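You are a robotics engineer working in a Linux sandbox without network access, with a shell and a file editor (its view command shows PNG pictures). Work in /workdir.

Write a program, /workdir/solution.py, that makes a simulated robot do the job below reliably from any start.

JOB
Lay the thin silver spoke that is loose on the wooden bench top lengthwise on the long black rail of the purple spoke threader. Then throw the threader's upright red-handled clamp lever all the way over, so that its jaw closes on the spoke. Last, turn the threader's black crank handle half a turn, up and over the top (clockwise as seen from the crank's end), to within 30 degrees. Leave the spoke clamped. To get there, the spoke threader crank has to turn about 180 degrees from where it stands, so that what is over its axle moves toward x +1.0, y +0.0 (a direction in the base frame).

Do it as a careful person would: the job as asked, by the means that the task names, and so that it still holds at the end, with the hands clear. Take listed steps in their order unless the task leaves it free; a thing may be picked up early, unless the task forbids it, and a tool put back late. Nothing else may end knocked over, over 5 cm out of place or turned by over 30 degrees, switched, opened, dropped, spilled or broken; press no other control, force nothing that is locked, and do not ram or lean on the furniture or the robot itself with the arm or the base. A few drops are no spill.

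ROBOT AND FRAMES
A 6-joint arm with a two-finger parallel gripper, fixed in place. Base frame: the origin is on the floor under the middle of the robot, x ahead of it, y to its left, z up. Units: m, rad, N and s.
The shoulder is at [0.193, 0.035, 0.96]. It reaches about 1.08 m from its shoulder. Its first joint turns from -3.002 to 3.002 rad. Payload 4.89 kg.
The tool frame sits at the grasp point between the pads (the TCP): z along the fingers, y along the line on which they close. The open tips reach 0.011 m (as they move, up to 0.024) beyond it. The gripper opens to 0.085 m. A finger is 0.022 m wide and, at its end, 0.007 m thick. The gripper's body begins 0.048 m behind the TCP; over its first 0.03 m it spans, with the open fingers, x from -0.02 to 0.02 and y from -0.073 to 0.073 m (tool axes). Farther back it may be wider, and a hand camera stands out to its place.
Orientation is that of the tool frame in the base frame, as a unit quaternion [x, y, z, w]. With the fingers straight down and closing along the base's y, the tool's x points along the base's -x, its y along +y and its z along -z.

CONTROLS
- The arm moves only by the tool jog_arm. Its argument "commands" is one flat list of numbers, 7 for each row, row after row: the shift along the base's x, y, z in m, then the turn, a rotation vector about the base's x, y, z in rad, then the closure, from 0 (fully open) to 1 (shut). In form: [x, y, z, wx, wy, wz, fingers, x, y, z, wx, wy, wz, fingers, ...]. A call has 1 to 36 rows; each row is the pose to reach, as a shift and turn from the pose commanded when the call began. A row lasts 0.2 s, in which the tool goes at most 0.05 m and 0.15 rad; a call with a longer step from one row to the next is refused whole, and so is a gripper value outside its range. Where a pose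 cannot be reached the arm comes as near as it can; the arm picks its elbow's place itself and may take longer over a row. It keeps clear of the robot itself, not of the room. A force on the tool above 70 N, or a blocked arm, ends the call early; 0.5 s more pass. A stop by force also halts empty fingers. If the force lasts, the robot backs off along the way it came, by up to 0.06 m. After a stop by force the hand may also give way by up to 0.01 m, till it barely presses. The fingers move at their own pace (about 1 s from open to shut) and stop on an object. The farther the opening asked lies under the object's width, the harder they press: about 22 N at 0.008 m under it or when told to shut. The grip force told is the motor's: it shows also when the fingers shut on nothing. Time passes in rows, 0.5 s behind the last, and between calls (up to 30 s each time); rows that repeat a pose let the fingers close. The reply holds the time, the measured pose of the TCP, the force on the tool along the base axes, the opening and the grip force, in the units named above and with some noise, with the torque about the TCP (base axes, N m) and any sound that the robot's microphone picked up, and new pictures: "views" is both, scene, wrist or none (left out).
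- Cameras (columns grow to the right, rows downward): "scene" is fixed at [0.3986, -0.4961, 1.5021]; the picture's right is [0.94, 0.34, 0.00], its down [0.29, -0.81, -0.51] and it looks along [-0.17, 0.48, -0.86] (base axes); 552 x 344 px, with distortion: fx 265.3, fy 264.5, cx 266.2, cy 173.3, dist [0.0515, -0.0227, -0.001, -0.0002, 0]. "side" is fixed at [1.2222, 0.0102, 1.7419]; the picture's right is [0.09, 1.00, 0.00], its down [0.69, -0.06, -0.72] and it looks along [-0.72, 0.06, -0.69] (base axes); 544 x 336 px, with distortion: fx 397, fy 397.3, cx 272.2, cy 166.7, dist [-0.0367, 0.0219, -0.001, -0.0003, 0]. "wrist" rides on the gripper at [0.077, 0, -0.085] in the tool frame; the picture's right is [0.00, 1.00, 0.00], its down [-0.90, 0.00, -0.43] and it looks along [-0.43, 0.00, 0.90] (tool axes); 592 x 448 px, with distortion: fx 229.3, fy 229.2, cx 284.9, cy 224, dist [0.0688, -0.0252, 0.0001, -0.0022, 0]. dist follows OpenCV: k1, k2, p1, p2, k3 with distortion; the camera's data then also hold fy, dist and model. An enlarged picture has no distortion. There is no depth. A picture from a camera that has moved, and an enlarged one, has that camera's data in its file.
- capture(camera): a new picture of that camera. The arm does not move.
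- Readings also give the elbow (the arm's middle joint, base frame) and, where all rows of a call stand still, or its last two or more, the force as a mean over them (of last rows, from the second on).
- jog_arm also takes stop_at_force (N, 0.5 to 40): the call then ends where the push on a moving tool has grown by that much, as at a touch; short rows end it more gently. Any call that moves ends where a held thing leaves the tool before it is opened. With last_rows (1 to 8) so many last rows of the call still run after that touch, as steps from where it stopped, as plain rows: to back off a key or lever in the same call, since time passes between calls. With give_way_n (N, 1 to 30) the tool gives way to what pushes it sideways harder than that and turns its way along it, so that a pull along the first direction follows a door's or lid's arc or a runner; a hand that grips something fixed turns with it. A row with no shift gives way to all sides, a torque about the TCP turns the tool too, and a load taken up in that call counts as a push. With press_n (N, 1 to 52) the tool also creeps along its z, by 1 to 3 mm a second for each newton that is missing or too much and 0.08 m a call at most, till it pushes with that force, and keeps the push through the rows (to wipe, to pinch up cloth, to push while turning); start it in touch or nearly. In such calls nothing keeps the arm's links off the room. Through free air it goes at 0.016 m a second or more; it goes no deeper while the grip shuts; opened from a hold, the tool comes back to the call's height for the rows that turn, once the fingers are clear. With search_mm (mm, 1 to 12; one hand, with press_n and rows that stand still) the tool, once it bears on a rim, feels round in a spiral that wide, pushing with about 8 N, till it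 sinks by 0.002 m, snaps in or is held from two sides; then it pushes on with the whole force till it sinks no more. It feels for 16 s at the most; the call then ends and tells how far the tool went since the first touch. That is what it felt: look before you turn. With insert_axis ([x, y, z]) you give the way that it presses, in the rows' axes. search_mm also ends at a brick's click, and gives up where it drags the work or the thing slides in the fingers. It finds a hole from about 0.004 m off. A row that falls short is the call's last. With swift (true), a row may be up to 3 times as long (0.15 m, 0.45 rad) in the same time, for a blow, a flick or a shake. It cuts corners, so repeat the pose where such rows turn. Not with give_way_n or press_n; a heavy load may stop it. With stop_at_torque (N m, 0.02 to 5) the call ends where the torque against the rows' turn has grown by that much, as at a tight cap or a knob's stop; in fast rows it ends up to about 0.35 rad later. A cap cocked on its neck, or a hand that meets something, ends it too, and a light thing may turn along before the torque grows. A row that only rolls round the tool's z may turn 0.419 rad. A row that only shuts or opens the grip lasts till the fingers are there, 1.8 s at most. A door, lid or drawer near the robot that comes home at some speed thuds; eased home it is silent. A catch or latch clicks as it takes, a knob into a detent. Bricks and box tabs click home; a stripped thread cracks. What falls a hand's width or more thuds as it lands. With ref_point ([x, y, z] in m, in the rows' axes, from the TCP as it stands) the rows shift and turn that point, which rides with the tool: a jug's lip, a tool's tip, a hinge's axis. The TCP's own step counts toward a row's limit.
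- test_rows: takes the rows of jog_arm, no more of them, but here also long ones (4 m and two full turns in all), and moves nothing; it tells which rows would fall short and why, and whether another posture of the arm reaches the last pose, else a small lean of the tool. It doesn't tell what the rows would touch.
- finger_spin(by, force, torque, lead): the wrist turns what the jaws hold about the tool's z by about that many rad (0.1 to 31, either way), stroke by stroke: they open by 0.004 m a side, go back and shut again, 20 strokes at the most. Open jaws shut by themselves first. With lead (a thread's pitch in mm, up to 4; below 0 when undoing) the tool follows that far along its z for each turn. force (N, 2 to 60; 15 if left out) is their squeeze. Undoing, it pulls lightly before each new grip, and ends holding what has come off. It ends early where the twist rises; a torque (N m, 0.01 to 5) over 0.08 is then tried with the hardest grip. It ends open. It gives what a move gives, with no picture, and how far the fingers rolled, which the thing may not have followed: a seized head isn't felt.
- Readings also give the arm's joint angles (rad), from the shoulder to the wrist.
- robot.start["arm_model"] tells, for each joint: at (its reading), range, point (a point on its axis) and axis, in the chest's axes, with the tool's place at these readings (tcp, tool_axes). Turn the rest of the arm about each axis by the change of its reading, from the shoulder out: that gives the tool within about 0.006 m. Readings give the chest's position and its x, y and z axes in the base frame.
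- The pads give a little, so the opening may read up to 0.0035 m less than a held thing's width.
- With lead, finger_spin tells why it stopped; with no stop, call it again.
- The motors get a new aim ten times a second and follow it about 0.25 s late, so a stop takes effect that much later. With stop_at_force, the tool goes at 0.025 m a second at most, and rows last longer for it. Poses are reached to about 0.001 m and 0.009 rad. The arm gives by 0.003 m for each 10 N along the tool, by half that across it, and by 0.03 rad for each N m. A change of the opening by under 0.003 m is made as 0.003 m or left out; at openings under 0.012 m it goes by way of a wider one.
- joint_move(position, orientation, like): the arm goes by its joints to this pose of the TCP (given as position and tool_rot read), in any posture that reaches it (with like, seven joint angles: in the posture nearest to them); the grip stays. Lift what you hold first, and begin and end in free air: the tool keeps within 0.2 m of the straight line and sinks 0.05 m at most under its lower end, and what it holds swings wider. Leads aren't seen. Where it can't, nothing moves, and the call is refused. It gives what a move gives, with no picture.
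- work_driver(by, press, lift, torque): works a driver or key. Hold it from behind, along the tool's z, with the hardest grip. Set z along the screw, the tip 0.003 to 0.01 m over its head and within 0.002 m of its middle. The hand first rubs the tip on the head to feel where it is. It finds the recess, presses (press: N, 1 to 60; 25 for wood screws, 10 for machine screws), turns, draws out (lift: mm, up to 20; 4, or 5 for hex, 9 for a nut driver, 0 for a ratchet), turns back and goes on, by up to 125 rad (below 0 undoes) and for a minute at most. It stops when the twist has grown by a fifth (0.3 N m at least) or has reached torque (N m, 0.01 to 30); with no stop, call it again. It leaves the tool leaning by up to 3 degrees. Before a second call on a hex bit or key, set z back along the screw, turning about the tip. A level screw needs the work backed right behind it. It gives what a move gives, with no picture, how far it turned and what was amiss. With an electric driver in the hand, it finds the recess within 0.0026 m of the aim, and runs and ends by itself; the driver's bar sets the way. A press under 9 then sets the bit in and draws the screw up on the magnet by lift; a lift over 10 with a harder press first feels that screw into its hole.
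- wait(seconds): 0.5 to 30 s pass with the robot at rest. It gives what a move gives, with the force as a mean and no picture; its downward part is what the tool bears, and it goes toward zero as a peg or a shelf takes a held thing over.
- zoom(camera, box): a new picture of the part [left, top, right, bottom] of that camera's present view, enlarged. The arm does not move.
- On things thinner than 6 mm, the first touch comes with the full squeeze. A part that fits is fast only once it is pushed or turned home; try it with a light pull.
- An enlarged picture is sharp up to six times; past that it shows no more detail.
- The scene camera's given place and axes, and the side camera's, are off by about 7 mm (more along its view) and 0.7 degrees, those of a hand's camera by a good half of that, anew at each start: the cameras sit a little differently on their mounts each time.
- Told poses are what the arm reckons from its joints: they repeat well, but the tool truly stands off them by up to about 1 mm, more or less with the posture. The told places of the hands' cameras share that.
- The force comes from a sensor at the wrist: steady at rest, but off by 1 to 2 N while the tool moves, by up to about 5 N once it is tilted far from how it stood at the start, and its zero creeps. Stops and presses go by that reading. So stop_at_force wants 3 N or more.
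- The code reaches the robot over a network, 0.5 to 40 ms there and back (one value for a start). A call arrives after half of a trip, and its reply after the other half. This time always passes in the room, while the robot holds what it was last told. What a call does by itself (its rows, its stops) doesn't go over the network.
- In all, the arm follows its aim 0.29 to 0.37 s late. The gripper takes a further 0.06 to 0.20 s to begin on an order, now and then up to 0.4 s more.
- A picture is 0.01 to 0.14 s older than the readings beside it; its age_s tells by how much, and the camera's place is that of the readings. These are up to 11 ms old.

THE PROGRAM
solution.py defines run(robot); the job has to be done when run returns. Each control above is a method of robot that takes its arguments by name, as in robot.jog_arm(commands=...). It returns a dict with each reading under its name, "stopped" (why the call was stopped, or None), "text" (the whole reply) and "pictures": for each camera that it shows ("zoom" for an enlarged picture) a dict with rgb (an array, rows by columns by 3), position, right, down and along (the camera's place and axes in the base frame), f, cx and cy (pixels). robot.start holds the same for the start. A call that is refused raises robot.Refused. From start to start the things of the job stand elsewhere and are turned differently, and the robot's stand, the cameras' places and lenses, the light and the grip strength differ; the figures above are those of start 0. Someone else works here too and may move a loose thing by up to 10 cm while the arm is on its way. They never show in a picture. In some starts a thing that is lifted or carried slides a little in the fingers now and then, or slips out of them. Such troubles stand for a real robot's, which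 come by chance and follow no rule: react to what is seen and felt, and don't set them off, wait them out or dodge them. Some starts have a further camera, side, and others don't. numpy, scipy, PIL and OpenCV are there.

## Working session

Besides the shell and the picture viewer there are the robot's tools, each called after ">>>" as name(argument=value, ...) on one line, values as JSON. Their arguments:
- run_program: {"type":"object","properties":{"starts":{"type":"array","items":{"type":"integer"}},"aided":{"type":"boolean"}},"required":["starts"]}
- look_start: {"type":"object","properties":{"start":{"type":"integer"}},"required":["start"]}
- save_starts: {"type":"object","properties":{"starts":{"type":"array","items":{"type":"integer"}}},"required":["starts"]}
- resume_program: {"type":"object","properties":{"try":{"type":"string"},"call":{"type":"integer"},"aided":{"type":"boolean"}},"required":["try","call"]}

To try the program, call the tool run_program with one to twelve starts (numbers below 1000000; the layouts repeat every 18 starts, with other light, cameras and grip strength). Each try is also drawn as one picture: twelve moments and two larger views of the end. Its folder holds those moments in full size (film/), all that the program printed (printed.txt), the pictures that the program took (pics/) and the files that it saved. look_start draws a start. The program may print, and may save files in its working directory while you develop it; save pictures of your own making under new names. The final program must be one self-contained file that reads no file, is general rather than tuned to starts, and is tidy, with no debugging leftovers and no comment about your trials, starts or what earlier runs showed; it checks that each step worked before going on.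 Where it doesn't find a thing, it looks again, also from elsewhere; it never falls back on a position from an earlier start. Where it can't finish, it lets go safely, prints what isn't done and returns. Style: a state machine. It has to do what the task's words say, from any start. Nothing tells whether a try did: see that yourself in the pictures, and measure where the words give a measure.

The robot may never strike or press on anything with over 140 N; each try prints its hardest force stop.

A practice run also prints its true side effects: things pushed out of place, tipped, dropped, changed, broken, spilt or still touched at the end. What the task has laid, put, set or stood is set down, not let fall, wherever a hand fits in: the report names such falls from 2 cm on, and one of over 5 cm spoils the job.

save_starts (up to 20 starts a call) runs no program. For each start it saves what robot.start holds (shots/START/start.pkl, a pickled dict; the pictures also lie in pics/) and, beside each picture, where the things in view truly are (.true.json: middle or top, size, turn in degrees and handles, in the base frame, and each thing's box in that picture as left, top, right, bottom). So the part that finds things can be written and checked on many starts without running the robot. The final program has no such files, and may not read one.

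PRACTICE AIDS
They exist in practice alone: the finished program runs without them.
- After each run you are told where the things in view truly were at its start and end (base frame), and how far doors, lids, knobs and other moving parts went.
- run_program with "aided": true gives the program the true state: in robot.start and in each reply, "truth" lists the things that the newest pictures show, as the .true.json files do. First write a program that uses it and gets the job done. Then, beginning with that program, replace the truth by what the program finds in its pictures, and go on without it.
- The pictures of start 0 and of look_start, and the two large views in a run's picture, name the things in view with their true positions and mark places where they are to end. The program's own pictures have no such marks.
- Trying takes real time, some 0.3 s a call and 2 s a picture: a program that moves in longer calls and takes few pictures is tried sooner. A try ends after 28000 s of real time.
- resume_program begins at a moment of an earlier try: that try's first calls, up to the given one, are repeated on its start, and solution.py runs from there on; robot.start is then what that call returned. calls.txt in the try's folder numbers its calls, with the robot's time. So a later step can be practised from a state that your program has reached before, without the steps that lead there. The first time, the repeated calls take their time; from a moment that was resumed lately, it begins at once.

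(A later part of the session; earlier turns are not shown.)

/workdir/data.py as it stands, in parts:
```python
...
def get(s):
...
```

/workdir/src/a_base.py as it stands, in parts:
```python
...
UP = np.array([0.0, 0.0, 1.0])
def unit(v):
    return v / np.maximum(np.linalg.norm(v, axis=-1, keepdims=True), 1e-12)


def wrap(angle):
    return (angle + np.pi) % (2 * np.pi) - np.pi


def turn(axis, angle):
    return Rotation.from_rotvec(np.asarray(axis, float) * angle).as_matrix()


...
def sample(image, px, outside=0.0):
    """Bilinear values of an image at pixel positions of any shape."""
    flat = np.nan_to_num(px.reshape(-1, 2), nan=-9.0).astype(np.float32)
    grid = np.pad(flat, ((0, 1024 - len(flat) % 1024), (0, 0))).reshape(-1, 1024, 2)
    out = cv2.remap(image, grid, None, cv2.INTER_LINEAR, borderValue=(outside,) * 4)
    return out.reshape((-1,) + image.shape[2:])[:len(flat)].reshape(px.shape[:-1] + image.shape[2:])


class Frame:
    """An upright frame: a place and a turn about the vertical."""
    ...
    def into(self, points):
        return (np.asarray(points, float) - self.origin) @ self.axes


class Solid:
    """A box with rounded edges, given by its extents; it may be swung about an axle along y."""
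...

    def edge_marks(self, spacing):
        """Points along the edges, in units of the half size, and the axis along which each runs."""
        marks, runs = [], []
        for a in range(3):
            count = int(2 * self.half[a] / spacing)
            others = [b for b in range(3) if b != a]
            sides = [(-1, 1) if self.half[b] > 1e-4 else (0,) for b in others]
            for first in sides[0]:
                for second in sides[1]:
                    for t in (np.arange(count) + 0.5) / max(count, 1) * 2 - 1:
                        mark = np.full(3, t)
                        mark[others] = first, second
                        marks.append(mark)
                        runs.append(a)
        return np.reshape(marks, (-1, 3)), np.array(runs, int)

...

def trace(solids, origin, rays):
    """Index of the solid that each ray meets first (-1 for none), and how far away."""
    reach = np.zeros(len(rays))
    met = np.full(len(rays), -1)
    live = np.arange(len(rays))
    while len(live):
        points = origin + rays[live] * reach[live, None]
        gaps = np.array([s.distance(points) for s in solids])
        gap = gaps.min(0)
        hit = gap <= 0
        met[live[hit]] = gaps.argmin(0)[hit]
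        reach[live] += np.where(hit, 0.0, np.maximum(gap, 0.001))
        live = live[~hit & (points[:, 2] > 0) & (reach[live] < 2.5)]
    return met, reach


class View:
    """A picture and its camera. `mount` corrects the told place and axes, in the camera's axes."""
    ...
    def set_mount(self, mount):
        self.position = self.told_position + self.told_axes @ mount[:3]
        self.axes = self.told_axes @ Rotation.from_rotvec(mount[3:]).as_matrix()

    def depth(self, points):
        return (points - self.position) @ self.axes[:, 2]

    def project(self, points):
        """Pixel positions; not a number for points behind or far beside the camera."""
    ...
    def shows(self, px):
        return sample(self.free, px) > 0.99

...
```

View /workdir/v/a.png

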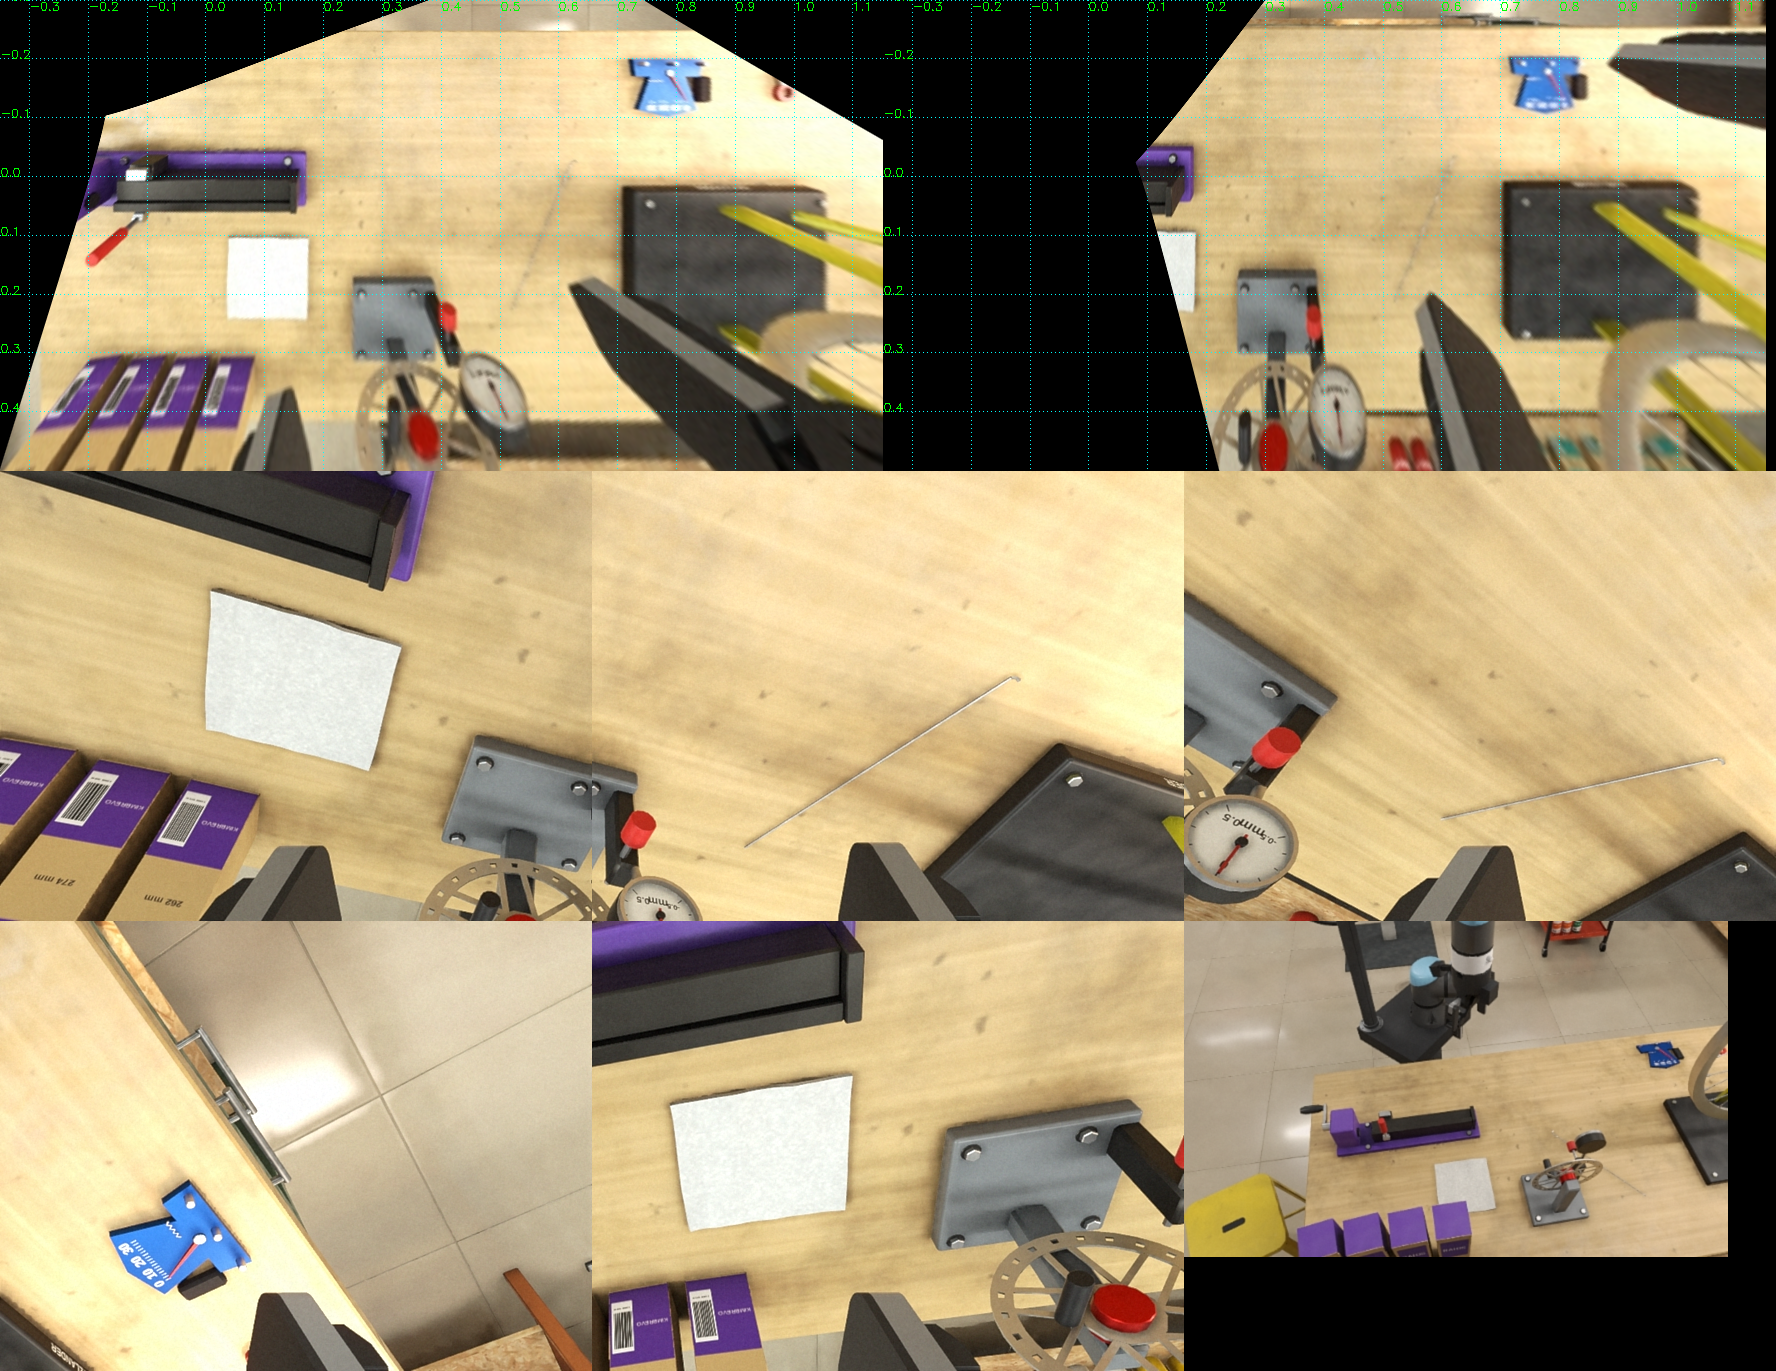

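```bash
cd /workdir
cat > src/b_models.py <<'E'


# --- Shapes, each in its own frame with the origin on the bench top -------------------------------

SPOKE_LENGTH = 0.283
SPOKE_MIDDLE = 0.002            # height of a lying spoke's axis over what it lies on

# Threader: x points from the jaw to the lever, y along the rail away from the crank.
RAIL_TOP = 0.06
RAIL_SIDES = (-0.0145, 0.016)   # the open edge and the foot of the fence
RAIL_ROOM = (-0.149, 0.152)     # the face of the die and the face of the end stop
LEVER_PIVOT = np.array([0.04, -0.08, 0.06])
LEVER_THROW = np.radians(60)
LEVER_RADIUS = 0.0078
JAW_TRAVEL = 0.034
CRANK_AXLE = np.array([0.0, -0.273, 0.085])     # on the axle, level with the middle of the handle
CRANK_RADIUS = 0.06
HANDLE_RADIUS = 0.0113


def lever_handle(angle):
    x, y, r = LEVER_PIVOT[0], LEVER_PIVOT[1], LEVER_RADIUS
    return Solid("red", (x - r, x + r), (y - r, y + r), (0.088, 0.144), r, LEVER_PIVOT, angle)


def crank_handle(angle):
    z, r = CRANK_AXLE[2], HANDLE_RADIUS
    return Solid("black", (-CRANK_RADIUS - r, -CRANK_RADIUS + r), (-0.300, -0.245), (z - r, z + r), r,
                 CRANK_AXLE, angle)


def threader_body(lever=0.0):
    jaw = JAW_TRAVEL * lever / LEVER_THROW
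    return [
        Solid("purple", (-0.04, 0.04), (-0.22, 0.17), (0.0, 0.0175), 0.004),
        Solid("purple", (-0.0347, 0.0347), (-0.2145, -0.155), (0.01, 0.111), 0.005),
        Solid("black", (RAIL_SIDES[0], 0.0302), (-0.116, RAIL_ROOM[1]), (0.01, RAIL_TOP)),
        Solid("black", (RAIL_SIDES[1], 0.0302), (-0.116, RAIL_ROOM[1]), (0.05, 0.0645)),
        Solid("black", (-0.0155, 0.03), (RAIL_ROOM[1], 0.16), (0.015, 0.07)),
        Solid("black", (-0.0395, -0.016), (-0.0974, -0.0626), (0.015, 0.061)),
        Solid(None, (-0.036 + jaw, -0.02 + jaw), (-0.095, -0.065), (0.06, 0.07)),
        Solid(None, (0.002, 0.026), (-0.159, RAIL_ROOM[0]), (0.05, 0.074)),
        Solid(None, (0.033, 0.047), (-0.088, -0.072), (0.053, 0.09), 0.0, LEVER_PIVOT, lever),
        lever_handle(lever),
    ]


def threader_solids(lever=0.0, crank=0.0):
    arm = Solid(None, (-0.067, 0.01), (-0.243, -0.215), (0.075, 0.095), 0.0, CRANK_AXLE, crank)
    return threader_body(lever) + [arm, crank_handle(crank)]


def upright_disc(x_range, y, z, radius):
    """Boxes that together hold a disc whose axle lies along x."""
    corners = [(np.cos(a), np.sin(a)) for a in np.radians([30, 45, 60])]
    corners = [(1.0, corners[0][1])] + [(c[0] + 0.08, c[1] + 0.08) for c in corners[1:2]] + [(corners[2][0], 1.0)]
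    return [Solid(None, x_range, (y - radius * c, y + radius * c), (z - radius * s, z + radius * s))
            for c, s in corners]
E
python3 - <<'E'
s=open('/workdir/src/b_models.py').read()
s=s[:s.index('def upright_disc')]
s+='''GAUGE_SOLIDS = [
    Solid("grey", (-0.065, 0.065), (-0.07, 0.07), (0.0, 0.016), 0.002),
    Solid(None, (0.01, 0.05), (-0.016, 0.016), (0.0, 0.17)),
    Solid(None, (-0.06, -0.035), (0.043, 0.067), (0.0, 0.14)),
    Solid("red", (-0.099, -0.079), (0.045, 0.065), (0.085, 0.105), 0.008),
    Solid(None, (-0.08, 0.0), (0.05, 0.06), (0.09, 0.10)),
    Solid(None, (-0.04, 0.0), (-0.043, -0.027), (0.142, 0.158)),
    Disc((-0.075, -0.05), 0.075, 0.17, 0.036),
    Disc((-0.005, 0.012), 0.0, 0.15, 0.082),
]

STAND_SOLIDS = [
    Solid("black", (-0.13, 0.13), (-0.17, 0.17), (0.0, 0.025), 0.003),
    Solid(None, (-0.105, -0.055), (-0.025, 0.025), (0.0, 0.45)),
    Solid(None, (0.055, 0.105), (-0.025, 0.025), (0.0, 0.45)),
    Disc((-0.016, 0.016), 0.0, 0.42, 0.32),
    Disc((-0.04, 0.04), 0.0, 0.42, 0.18),
]


def patch(xs, ys, z, counts):
    """A level grid of points."""
    x, y = np.meshgrid(np.linspace(*xs, counts[0]), np.linspace(*ys, counts[1]))
    return np.c_[x.ravel(), y.ravel(), np.full(x.size, z)]


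# What each thing looks like from above: groups of points, with their colour and weight.
THREADER_MARKS = [
    ("purple", 2.0, patch((-0.02, 0.02), (-0.2, -0.17), 0.11, (3, 3))),
    ("black", 2.0, patch((-0.003, 0.018), (-0.05, 0.14), 0.06, (2, 10))),
    ("purple", 1.0, np.r_[patch((-0.03, -0.03), (-0.04, 0.16), 0.017, (1, 8)),
                          patch((-0.02, 0.02), (-0.135, -0.135), 0.017, (3, 1))]),
    ("red", 1.0, np.array([[0.04, -0.08, 0.11], [0.04, -0.08, 0.13]])),
    ("wood", 1.0, np.r_[patch((-0.065, 0.085), (-0.15, 0.15), 0.0, (2, 6)),
                        patch((-0.02, 0.02), (0.22, 0.22), 0.0, (2, 1))]),
]
GAUGE_MARKS = [
    ("grey", 3.0, patch((-0.05, 0.05), (-0.055, 0.055), 0.016, (4, 4))),
    ("red", 1.0, np.array([[-0.089, 0.055, 0.095]])),
    ("red", 1.0, np.array([[-0.005, 0.0, 0.15]])),
    ("wood", 2.0, np.r_[patch((-0.09, -0.09), (-0.06, 0.06), 0.0, (1, 4)),
                        patch((-0.05, 0.05), (-0.095, 0.095), 0.0, (3, 2))]),
]
STAND_MARKS = [
    ("black", 3.0, patch((-0.115, 0.115), (-0.155, 0.155), 0.025, (6, 7))),
    ("yellow", 1.5, np.array([[x, 0.0, z] for x in (-0.09, 0.09) for z in (0.06, 0.11)])),
    ("wood", 2.0, np.r_[patch((-0.16, 0.16), (-0.15, 0.15), 0.0, (2, 6)),
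                        patch((-0.11, 0.11), (-0.2, 0.2), 0.0, (5, 2))]),
]


# --- Finding the shapes in pictures ---------------------------------------------------------------

def locate(marks, views, level, half_width=1.5, step=0.01):
    """The frame on the given level at which the marks agree best with the views, and that score (0 to 1)."""
    ticks = np.arange(-half_width, half_width + step / 2, step)
    grid = np.stack(np.meshgrid(ticks, ticks, indexing="ij"), -1)
    layers = {}
    for colour, _, points in marks:
        for z in set(points[:, 2]):
            plane = np.dstack([grid, np.full(grid.shape[:2], level + z)])
            agreed, seen = np.zeros((2,) + grid.shape[:2], np.float32)
            for view in views:
                px = view.project(plane)
                weight = view.shows(px) / np.linalg.norm(plane - view.position, axis=-1)
                agreed += weight * sample(view.colours[colour], px)
                seen += weight
            layers[colour, z] = cv2.GaussianBlur(agreed / (seen + 0.2), (0, 0), 0.6)
    rim = int(0.26 / step)
    size = len(ticks) - 2 * rim
    best, found = -1.0, None
    for yaw in np.radians(np.arange(-180, 180, 3)):
        score = np.zeros((size, size), np.float32)
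        for colour, weight, points in marks:
            shifts = np.round(points @ turn(UP, yaw).T / step).astype(int) + rim
            for (i, j, _), z in zip(shifts, points[:, 2]):
                score += np.float32(weight / len(points)) * layers[colour, z][i:i + size, j:j + size]
        i, j = np.unravel_index(score.argmax(), score.shape)
        if score[i, j] > best:
            best, found = float(score[i, j]), Frame([ticks[i + rim], ticks[j + rim], level], yaw)
    return found, best / sum(weight for _, weight, _ in marks)


def outline(view, frame, solids):
    """Points on the visible outlines of the coloured solids: place, direction, outward side and colour."""
    eye = frame.into(view.position)
    parts = []
    for index, solid in enumerate(solids):
        if solid.colour:
            points, runs = solid.edges(0.004)
            for sign in (-1, 1):
                side = sign * unit(np.cross(runs, points - eye))
                rim = points + side * solid.rounding
                step = 0.003 * unit(rim - eye)
                grazes = np.minimum(solid.distance(rim + step), solid.distance(rim - step)) > -2e-5
                keep = grazes & view.shows(view.project(frame.out(rim)))
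                parts.append(np.c_[rim, runs, side, np.full(len(rim), index)][keep])
    parts = np.vstack(parts)
    rim, side, index = parts[:, :3], parts[:, 6:9], parts[:, 9].astype(int)
    inner, _ = trace(solids, eye, unit(rim - 0.0012 * side - eye))
    outer, reach = trace(solids, eye, unit(rim + 0.002 * side - eye))
    colours = np.array([s.colour or "other" for s in solids] + ["none"])
    behind = (outer < 0) | (reach > np.linalg.norm(rim - eye, axis=1) + 0.002)
    keep = (inner == index) & behind & (colours[outer] != colours[index]) & (colours[outer] != "other")
    return rim[keep], parts[keep, 3:6], side[keep], colours[index[keep]]


def match_outline(view, frame, solids, span):
    """Pairs outline points with the edges that the picture shows within `span` of them."""
    rim, runs, side, colours = outline(view, frame, solids)
    px = view.project(frame.out(rim))
    along = unit(view.project(frame.out(rim + 0.001 * runs)) - px)
    normal = along[:, ::-1] * [1, -1]
    normal *= np.sign(((view.project(frame.out(rim + 0.001 * side)) - px) * normal).sum(1, keepdims=True))
    reach = int(span * view.focal[0] / np.linalg.norm(view.position - frame.origin)) + 2
    line = px[:, None] + normal[:, None] * np.arange(-reach - 3, reach + 4)[:, None]
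    profile = sum(sample(view.rgb, line + along[:, None] * shift) for shift in (-1.5, 0, 1.5)) / 3
    own = np.zeros(line.shape[:2])
    for colour in set(colours):
        own[colours == colour] = sample(view.colours[colour], line[colours == colour])
    slope = np.linalg.norm(profile[:, 2:] - profile[:, :-2], axis=2)
    before, here, after = slope[:, 1:-3], slope[:, 2:-2], slope[:, 3:-1]
    merit = here * np.maximum(own[:, :-6] - own[:, 6:], 0) * (here >= before) * (here >= after)
    pick = np.arange(len(px)), merit.argmax(1)
    bend = np.minimum(before[pick] - 2 * here[pick] + after[pick], -1e-6)
    offset = pick[1] - reach + 0.5 * (before[pick] - after[pick]) / bend
    good = (merit[pick] > 10) & view.shows(line).all(1)
    return rim[good], normal[good], (px + normal * offset[:, None])[good], len(good)


def fit(solids, frame, views, calibrate=False):
    """Refines a frame by the outlines in the views; with `calibrate` also its height and the camera's mount.

    Returns the frame, the mount and the share of the outline that the pictures bear out.
    """
    slack = np.array([0.05, 0.05, 0.2] + [0.03, 0.003, 0.003, 0.004, 0.005, 0.005, 0.005] * calibrate)
    start = frame

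    def posed(x):
        if calibrate:
            for view in views:
                view.set_mount(x[4:])
        return Frame(start.origin + [x[0], x[1], x[3] if calibrate else 0.0], start.yaw + x[2])

    def misfit(x, pairs):
        now = posed(x)
        errors = [((view.project(now.out(rim)) - found) * normal).sum(1)
                  for view, (rim, normal, found, _) in zip(views, pairs)]
        return np.nan_to_num(np.concatenate(errors), nan=50.0)

    x = np.zeros(len(slack))
    for span in (0.025, 0.015, 0.008, 0.004, 0.002, 0.002):
        pairs = [match_outline(view, posed(x), solids, span) for view in views]

        def weighed(x):
            errors = misfit(x, pairs) / (span * 300)
            return np.r_[np.sign(errors) * np.sqrt(np.log1p(errors ** 2)) / 3, x / slack]

        x = least_squares(weighed, x, x_scale=slack, max_nfev=30).x
    share = (np.abs(misfit(x, pairs)) < 1.5).sum() / max(sum(pair[3] for pair in pairs), 50)
    return posed(x), x[4:], share
'''
open('/workdir/src/b_models.py','w').write(s)
s=open('/workdir/src/a_base.py').read()
a=s.index('    def edge_marks');b=s.index('def trace')
s=s[:a]+'''    def edges(self, spacing):
        """Points along the edges of the box's core, and the direction of the edge at each."""
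        points, runs = [], []
        for a in range(3):
            count = int(2 * self.half[a] / spacing)
            others = [b for b in range(3) if b != a]
            sides = [(-1, 1) if self.half[b] > 1e-4 else (0,) for b in others]
            for corner in itertools.product(*sides):
                for t in (np.arange(count) + 0.5) / max(count, 1) * 2 - 1:
                    point = np.full(3, t)
                    point[others] = corner
                    points.append(point * self.half)
                    runs.append(self.axes[:, a])
        return np.reshape(points, (-1, 3)) @ self.axes.T + self.centre, np.reshape(runs, (-1, 3))


class Disc:
    """An upright disc whose axle lies along x."""

    colour = None

    def __init__(self, xs, y, z, radius):
        self.centre = np.array([np.mean(xs), y, z])
        self.half = np.array([np.ptp(xs) / 2, radius])

    def distance(self, points):
        d = points - self.centre
        q = np.stack([np.abs(d[..., 0]), np.hypot(d[..., 1], d[..., 2])], -1) - self.half
        return np.sqrt((np.maximum(q, 0.0) ** 2).sum(-1)) + np.minimum(q.max(-1), 0.0)


'''+s[b:]
s="import itertools\n\n"+s
s=s.replace('''    def depth(self''','''    def hide_gripper(self, opening):
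        """Marks the part of a hand camera's picture that the gripper may cover."""
        x, y = np.meshgrid(*((np.arange(n) - c) / f for n, c, f in zip(self.size, self.middle, self.focal)))
        tip_x, tip_y = 4.3 * opening, 0.03 + 14.0 * opening ** 2
        fingers = (np.abs(x) > tip_x - 0.05) & (y > tip_y + 0.3 * np.maximum(np.abs(x) - tip_x - 0.15, 0))
        self.free[fingers | (y > 0.58)] = 0

    def depth(self''')
open('/workdir/src/a_base.py','w').write(s)
E
cat > dev.py <<'E'
import glob,pickle,time,sys
for f in sorted(glob.glob('/workdir/src/*.py')): exec(compile(open(f).read(),f,'exec'))
from data import *
np.set_printoptions(precision=4,suppress=True,linewidth=160)
def wv(p,mount=None):
    v=View(p,mount);v.hide_gripper(p['rep']['gripper_width']);return v
def true_frame(D):
    t=D['truth']['spoke threader rail'];return Frame([*t['top'][:2],0.9],np.radians(t['yaw']+90))
def err(F,T): return np.round(np.r_[T.into(F.origin)*1000,np.degrees(wrap(F.yaw-T.yaw))],1)
E
cat > t3.py <<'E'
from dev import *
out={}
for s in runs():
    D=get(s);T=true_frame(D);t=time.time()
    vs=[View(D['scene']),wv(D['wrist'])]
    F,sc=locate(THREADER_MARKS,vs,0.9)
    F1,sc1=locate(THREADER_MARKS,vs[:1],0.9)
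    t1=time.time()
    cv=[wv(D[k]) for k in('A','B','C','Az0','Bz0','Cz0')]
    F2,m,sh=fit(threader_solids(),F,cv,True);t2=time.time()
    sv=[wv(D[k],m) for k in('A','S0','S32','S64')]
    G,gs=locate(GAUGE_MARKS,sv+vs[:1],F2.origin[2]);S,ss=locate(STAND_MARKS,sv+vs[:1],F2.origin[2])
    G2,_,g2=fit(GAUGE_SOLIDS,G,sv);S2,_,s2=fit(STAND_SOLIDS,S,sv)
    print(s,err(F,T),f'{sc:.2f} {sc1:.2f}',err(F2,T),f'{sh:.2f} | G',err(G,T),f'{gs:.2f}',err(G2,T),f'{g2:.2f} | S',err(S,T),f'{ss:.2f}',err(S2,T),f'{s2:.2f} {t1-t:.1f} {t2-t1:.1f}',flush=True)
    out[s]=[(f.origin,f.yaw) for f in(F2,G2,S2)],m
pickle.dump(out,open('frames.pkl','wb'))
E
python3 t3.py | sed -E 's/ +/ /g'
```

```text
18 [ 0. 0. 0. -3.] 0.82 0.77 [-1.4 0.5 -3.7 0.4] 0.71 | G [240. 320. -3.7 3. ] 0.83 [251.8 323.4 -3.7 0.5] 0.64 | S [150. 890. -3.7 -3. ] 0.66 [157.7 894.6 -3.7 0.2] 0.56 0.4 2.0
21 [-20. 10. 0. 0.] 0.74 0.73 [-0.3 0.2 2.4 0.2] 0.72 | G [240. 320. 2.4 3. ] 0.73 [256.6 320.7 2.4 0.6] 0.49 | S [150. 880. 2.4 -3. ] 0.59 [153.8 890.4 2.4 -2.2] 0.71 0.4 2.0
22 [0. 0. 0. 0.] 0.83 0.76 [-0.3 -0.4 -1.6 -0. ] 0.65 | G [240. 320. -1.6 3. ] 0.84 [255.9 318.8 -1.6 0. ] 0.59 | S [130. 860. -1.6 -3. ] 0.52 [150.6 891.7 -1.6 0. ] 0.66 0.4 2.0
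23 [-10. 0. 0. -3.] 0.74 0.69 [-0.3 0.1 -3.1 0.1] 0.69 | G [240. 320. -3.1 3. ] 0.73 [255. 324.1 -3.1 0.2] 0.49 | S [ 150. 880. -3.1 -180. ] 0.54 [158.1 898.4 -3.1 175.7] 0.58 0.4 2.1
24 [-10. 0. 0. 0.] 0.79 0.76 [ 0.6 0.7 -0.3 -0.3] 0.71 | G [240. 320. -0.3 3. ] 0.82 [259.4 320.1 -0.3 -0.3] 0.71 | S [160. 890. -0.3 -3. ] 0.62 [153.8 890.3 -0.3 -0.5] 0.66 0.4 2.1
25 [0.7 0.7 0. 0. ] 0.80 0.69 [-0.9 0.2 -1.4 0.1] 0.64 | G [248.2 318.9 -1.4 0. ] 0.86 [254.3 321. -1.4 -0. ] 0.58 | S [142.1 877.5 -1.4 0. ] 0.63 [150.8 893.6 -1.4 -0. ] 0.72 0.4 2.1
26 [-10. 0. 0. -3.] 0.79 0.75 [-0.9 -0.5 7.9 -0.2] 0.71 | G [240. 320. 7.9 3. ] 0.68 [256.9 322.2 7.9 2.1] 0.35 | S [140. 880. 7.9 3. ] 0.59 [161.6 888.4 7.9 -0. ] 0.67 0.4 2.1
27 [ 0. 0. 0. -3.] 0.76 0.71 [ 0.7 0.6 -1.6 -0.2] 0.56 | G [250. 320. -1.6 3. ] 0.78 [260.3 319.3 -1.6 0.3] 0.71 | S [150. 880. -1.6 -3. ] 0.66 [153.6 890.1 -1.6 -0.7] 0.60 0.4 2.1
28 [ 0. -10. 0. 0.] 0.85 0.77 [-0.1 0.1 -1.7 -0.1] 0.69 | G [250. 320. -1.7 3. ] 0.87 [246.5 320.1 -1.7 -0.2] 0.92 | S [150. 880. -1.7 177. ] 0.63 [152. 891.5 -1.7 179.8] 0.76 0.4 2.1
29 [ 2.1 -6.4 0. 0. ] 0.83 0.79 [-0.5 -0.5 -0.3 0.1] 0.70 | G [242.5 318.9 -0.3 0. ] 0.85 [259.3 319.5 -0.3 0.2] 0.61 | S [136.5 863.4 -0.3 0. ] 0.57 [150.8 892.1 -0.3 0.1] 0.78 0.4 1.7
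30 [ 0. 0. 0. -3.] 0.80 0.74 [ 0.9 1.1 4.4 -0.1] 0.71 | G [240. 320. 4.4 3. ] 0.83 [258.2 319.4 4.4 0.7] 0.58 | S [ 140. 870. 4.4 -177. ] 0.61 [152.6 891.5 4.4 179.8] 0.79 0.4 2.0
31 [-10. -20. 0. 0.] 0.66 0.64 [ 0.3 -0.4 -5.6 0.1] 0.73 | G [240. 320. -5.6 3. ] 0.80 [255. 321.2 -5.6 0.1] 0.56 | S [140. 870. -5.6 3. ] 0.58 [150.3 892.1 -5.6 -0.2] 0.75 0.4 2.1
32 [10. 0. 0. -3.] 0.73 0.71 [ 0.5 0.3 -8.8 -0. ] 0.61 | G [250. 320. -8.8 3. ] 0.82 [260. 320.4 -8.8 -0.1] 0.55 | S [150. 880. -8.8 177. ] 0.66 [152.5 891.1 -8.8 179.7] 0.71 0.4 1.9
33 [-10. 10. 0. 0.] 0.83 0.75 [-0.9 0.7 -5.2 0.3] 0.66 | G [240. 320. -5.2 3. ] 0.86 [248.8 322.7 -5.2 -0.1] 0.75 | S [140. 870. -5.2 3. ] 0.68 [149.2 894.3 -5.2 0.1] 0.75 0.4 2.2
35 [ 0. 0. 0. -3.] 0.78 0.72 [ 0.8 0.5 0.2 -0.1] 0.76 | G [240. 320. 0.2 3. ] 0.83 [261.7 319.4 0.2 0.5] 0.63 | S [160. 880. 0.2 177. ] 0.67 [159.5 888.8 0.2 177.4] 0.58 0.4 2.2
```

```bash
cd /workdir && ls && cat src/a_base.py
```

```text
data.py
dev.py
dims.pkl
exp2.py
exp3.py
fitdims.py
frames.pkl
lib.py
mm.py
mont.py
pics
runs
shots
solution.py
src
start0
summ.py
t1.py
t2.py
t3.py
v
import itertools

import cv2
import numpy as np
from scipy import ndimage
from scipy.optimize import least_squares
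from scipy.spatial.transform import Rotation

UP = np.array([0.0, 0.0, 1.0])


def unit(v):
    return v / np.maximum(np.linalg.norm(v, axis=-1, keepdims=True), 1e-12)


def wrap(angle):
    return (angle + np.pi) % (2 * np.pi) - np.pi


def turn(axis, angle):
    return Rotation.from_rotvec(np.asarray(axis, float) * angle).as_matrix()


def heading(angle):
    return np.array([np.cos(angle), np.sin(angle), 0.0])


def bearing(v):
    return float(np.arctan2(v[1], v[0]))


def ramp(x, low, high):
    return np.clip((x - low) / (high - low), 0.0, 1.0)


def sample(image, px, outside=0.0):
    """Bilinear values of an image at pixel positions of any shape."""
    flat = np.nan_to_num(px.reshape(-1, 2), nan=-9.0).astype(np.float32)
    grid = np.pad(flat, ((0, 1024 - len(flat) % 1024), (0, 0))).reshape(-1, 1024, 2)
    out = cv2.remap(image, grid, None, cv2.INTER_LINEAR, borderValue=(outside,) * 4)
    return out.reshape((-1,) + image.shape[2:])[:len(flat)].reshape(px.shape[:-1] + image.shape[2:])


class Frame:
    """An upright frame: a place and a turn about the vertical."""

    def __init__(self, origin, yaw):
        self.origin = np.array(origin, float)
        self.yaw = float(yaw)
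        self.axes = turn(UP, yaw)

    def out(self, points):
        return np.asarray(points, float) @ self.axes.T + self.origin

    def into(self, points):
        return (np.asarray(points, float) - self.origin) @ self.axes


class Solid:
    """A box with rounded edges, given by its extents; it may be swung about an axle along y."""

    def __init__(self, colour, xs, ys, zs, rounding=0.0, axle=(0, 0, 0), swing=0.0):
        low, high = np.array([xs, ys, zs], float).T
        self.colour = colour
        self.rounding = rounding
        self.half = np.maximum((high - low) / 2 - rounding, 0.0)
        self.axes = turn([0, 1, 0], swing)
        self.centre = self.axes @ ((low + high) / 2 - axle) + axle

    def distance(self, points):
        q = np.abs((points - self.centre) @ self.axes) - self.half
        outside = np.sqrt((np.maximum(q, 0.0) ** 2).sum(-1))
        return outside + np.minimum(q.max(-1), 0.0) - self.rounding

    def edges(self, spacing):
        """Points along the edges of the box's core, and the direction of the edge at each."""
        points, runs = [], []
        for a in range(3):
            count = int(2 * self.half[a] / spacing)
            others = [b for b in range(3) if b != a]
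            sides = [(-1, 1) if self.half[b] > 1e-4 else (0,) for b in others]
            for corner in itertools.product(*sides):
                for t in (np.arange(count) + 0.5) / max(count, 1) * 2 - 1:
                    point = np.full(3, t)
                    point[others] = corner
                    points.append(point * self.half)
                    runs.append(self.axes[:, a])
        return np.reshape(points, (-1, 3)) @ self.axes.T + self.centre, np.reshape(runs, (-1, 3))


class Disc:
    """An upright disc whose axle lies along x."""

    colour = None

    def __init__(self, xs, y, z, radius):
        self.centre = np.array([np.mean(xs), y, z])
        self.half = np.array([np.ptp(xs) / 2, radius])

    def distance(self, points):
        d = points - self.centre
        q = np.stack([np.abs(d[..., 0]), np.hypot(d[..., 1], d[..., 2])], -1) - self.half
        return np.sqrt((np.maximum(q, 0.0) ** 2).sum(-1)) + np.minimum(q.max(-1), 0.0)


def trace(solids, origin, rays):
    """Index of the solid that each ray meets first (-1 for none), and how far away."""
    reach = np.zeros(len(rays))
    met = np.full(len(rays), -1)
    live = np.arange(len(rays))
    while len(live):
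        points = origin + rays[live] * reach[live, None]
        gaps = np.array([s.distance(points) for s in solids])
        gap = gaps.min(0)
        hit = gap <= 0
        met[live[hit]] = gaps.argmin(0)[hit]
        reach[live] += np.where(hit, 0.0, np.maximum(gap, 0.001))
        live = live[~hit & (points[:, 2] > 0) & (reach[live] < 2.5)]
    return met, reach


class View:
    """A picture and its camera. `mount` corrects the told place and axes, in the camera's axes."""

    def __init__(self, picture, mount=None):
        self.rgb = np.asarray(picture["rgb"], np.float32)
        self.size = np.array(self.rgb.shape[1::-1])
        self.focal = np.array([picture["f"], picture.get("fy") or picture["f"]], float)
        self.middle = np.array([picture["cx"], picture["cy"]], float)
        dist = picture.get("dist")
        self.dist = np.zeros(5) if dist is None else np.array(dist, float)
        self.told_position = np.array(picture["position"], float)
        told = np.array([picture["right"], picture["down"], picture["along"]], float).T
        self.told_axes = Rotation.from_matrix(told).as_matrix()
        self.free = np.ones(self.rgb.shape[:2], np.float32)
        self._colours = None
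        self.set_mount(np.zeros(6) if mount is None else mount)

    def set_mount(self, mount):
        self.position = self.told_position + self.told_axes @ mount[:3]
        self.axes = self.told_axes @ Rotation.from_rotvec(mount[3:]).as_matrix()

    def hide_gripper(self, opening):
        """Marks the part of a hand camera's picture that the gripper may cover."""
        x, y = np.meshgrid(*((np.arange(n) - c) / f for n, c, f in zip(self.size, self.middle, self.focal)))
        tip_x, tip_y = 4.3 * opening, 0.03 + 14.0 * opening ** 2
        fingers = (np.abs(x) > tip_x - 0.05) & (y > tip_y + 0.3 * np.maximum(np.abs(x) - tip_x - 0.15, 0))
        self.free[fingers | (y > 0.58)] = 0

    def depth(self, points):
        return (points - self.position) @ self.axes[:, 2]

    def project(self, points):
        """Pixel positions; not a number for points behind or far beside the camera."""
        local = (points - self.position) @ self.axes
        depth = np.maximum(local[..., 2], 1e-6)
        x, y = local[..., 0] / depth, local[..., 1] / depth
        r2 = x * x + y * y
        r2 = np.where(r2 < 3.2, r2, np.nan)
        k1, k2, p1, p2, k3 = self.dist
        radial = 1 + r2 * (k1 + r2 * (k2 + r2 * k3))
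        u = x * radial + 2 * p1 * x * y + p2 * (r2 + 2 * x * x)
        v = y * radial + p1 * (r2 + 2 * y * y) + 2 * p2 * x * y
        return np.stack([u, v], -1) * self.focal + self.middle

    def rays(self, px):
        flat = ((np.asarray(px, float) - self.middle) / self.focal).reshape(-1, 1, 2)
        if self.dist.any() and len(flat):
            flat = cv2.undistortPoints(flat, np.eye(3), self.dist)
        flat = flat.reshape(-1, 2)
        return unit(np.c_[flat, np.ones(len(flat))]) @ self.axes.T

    def on_level(self, px, height):
        rays = self.rays(px)
        return self.position + rays * ((height - self.position[2]) / np.minimum(rays[:, 2:], -1e-3))

    def shows(self, px):
        return sample(self.free, px) > 0.99

    @property
    def colours(self):
        """For each colour, how much each pixel is of it (0 to 1)."""
        if self._colours is None:
            r, g, b = np.moveaxis(cv2.GaussianBlur(self.rgb, (0, 0), 0.7), -1, 0)
            top = np.maximum(np.maximum(r, g), b)
            scale = top + 12.0
            warm, ruddy = (g - b) / scale, (r - g) / scale
            purple = ramp(-warm, 0.08, 0.2) * ramp(ruddy, -0.02, 0.05)
            red = ramp(ruddy, 0.3, 0.45) * ramp(warm, 0.25, 0.12)
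            plain = ramp(np.maximum(np.abs(warm), np.abs(ruddy)), 0.17, 0.1)
            wood = (ramp(warm, 0.09, 0.15) * ramp(warm, 0.44, 0.36) * ramp(ruddy, 0.32, 0.25)
                    * ramp(ruddy, -0.08, -0.03) * ramp(top, 70, 110))
            self._colours = {
                "purple": purple,
                "red": red,
                "black": ramp(top, 150, 100) * np.maximum(plain, ramp(top, 60, 40)) * (1 - purple),
                "grey": plain * ramp(top, 50, 80) * ramp(top, 225, 190) * ramp(warm, 0.08, 0.03),
                "yellow": ramp(warm, 0.38, 0.5) * ramp(ruddy, 0.2, 0.12),
                "wood": np.maximum(wood, ramp(np.minimum(r, g), 238, 248) * ramp(warm, 0.02, 0.06)),
            }
        return self._colours
```

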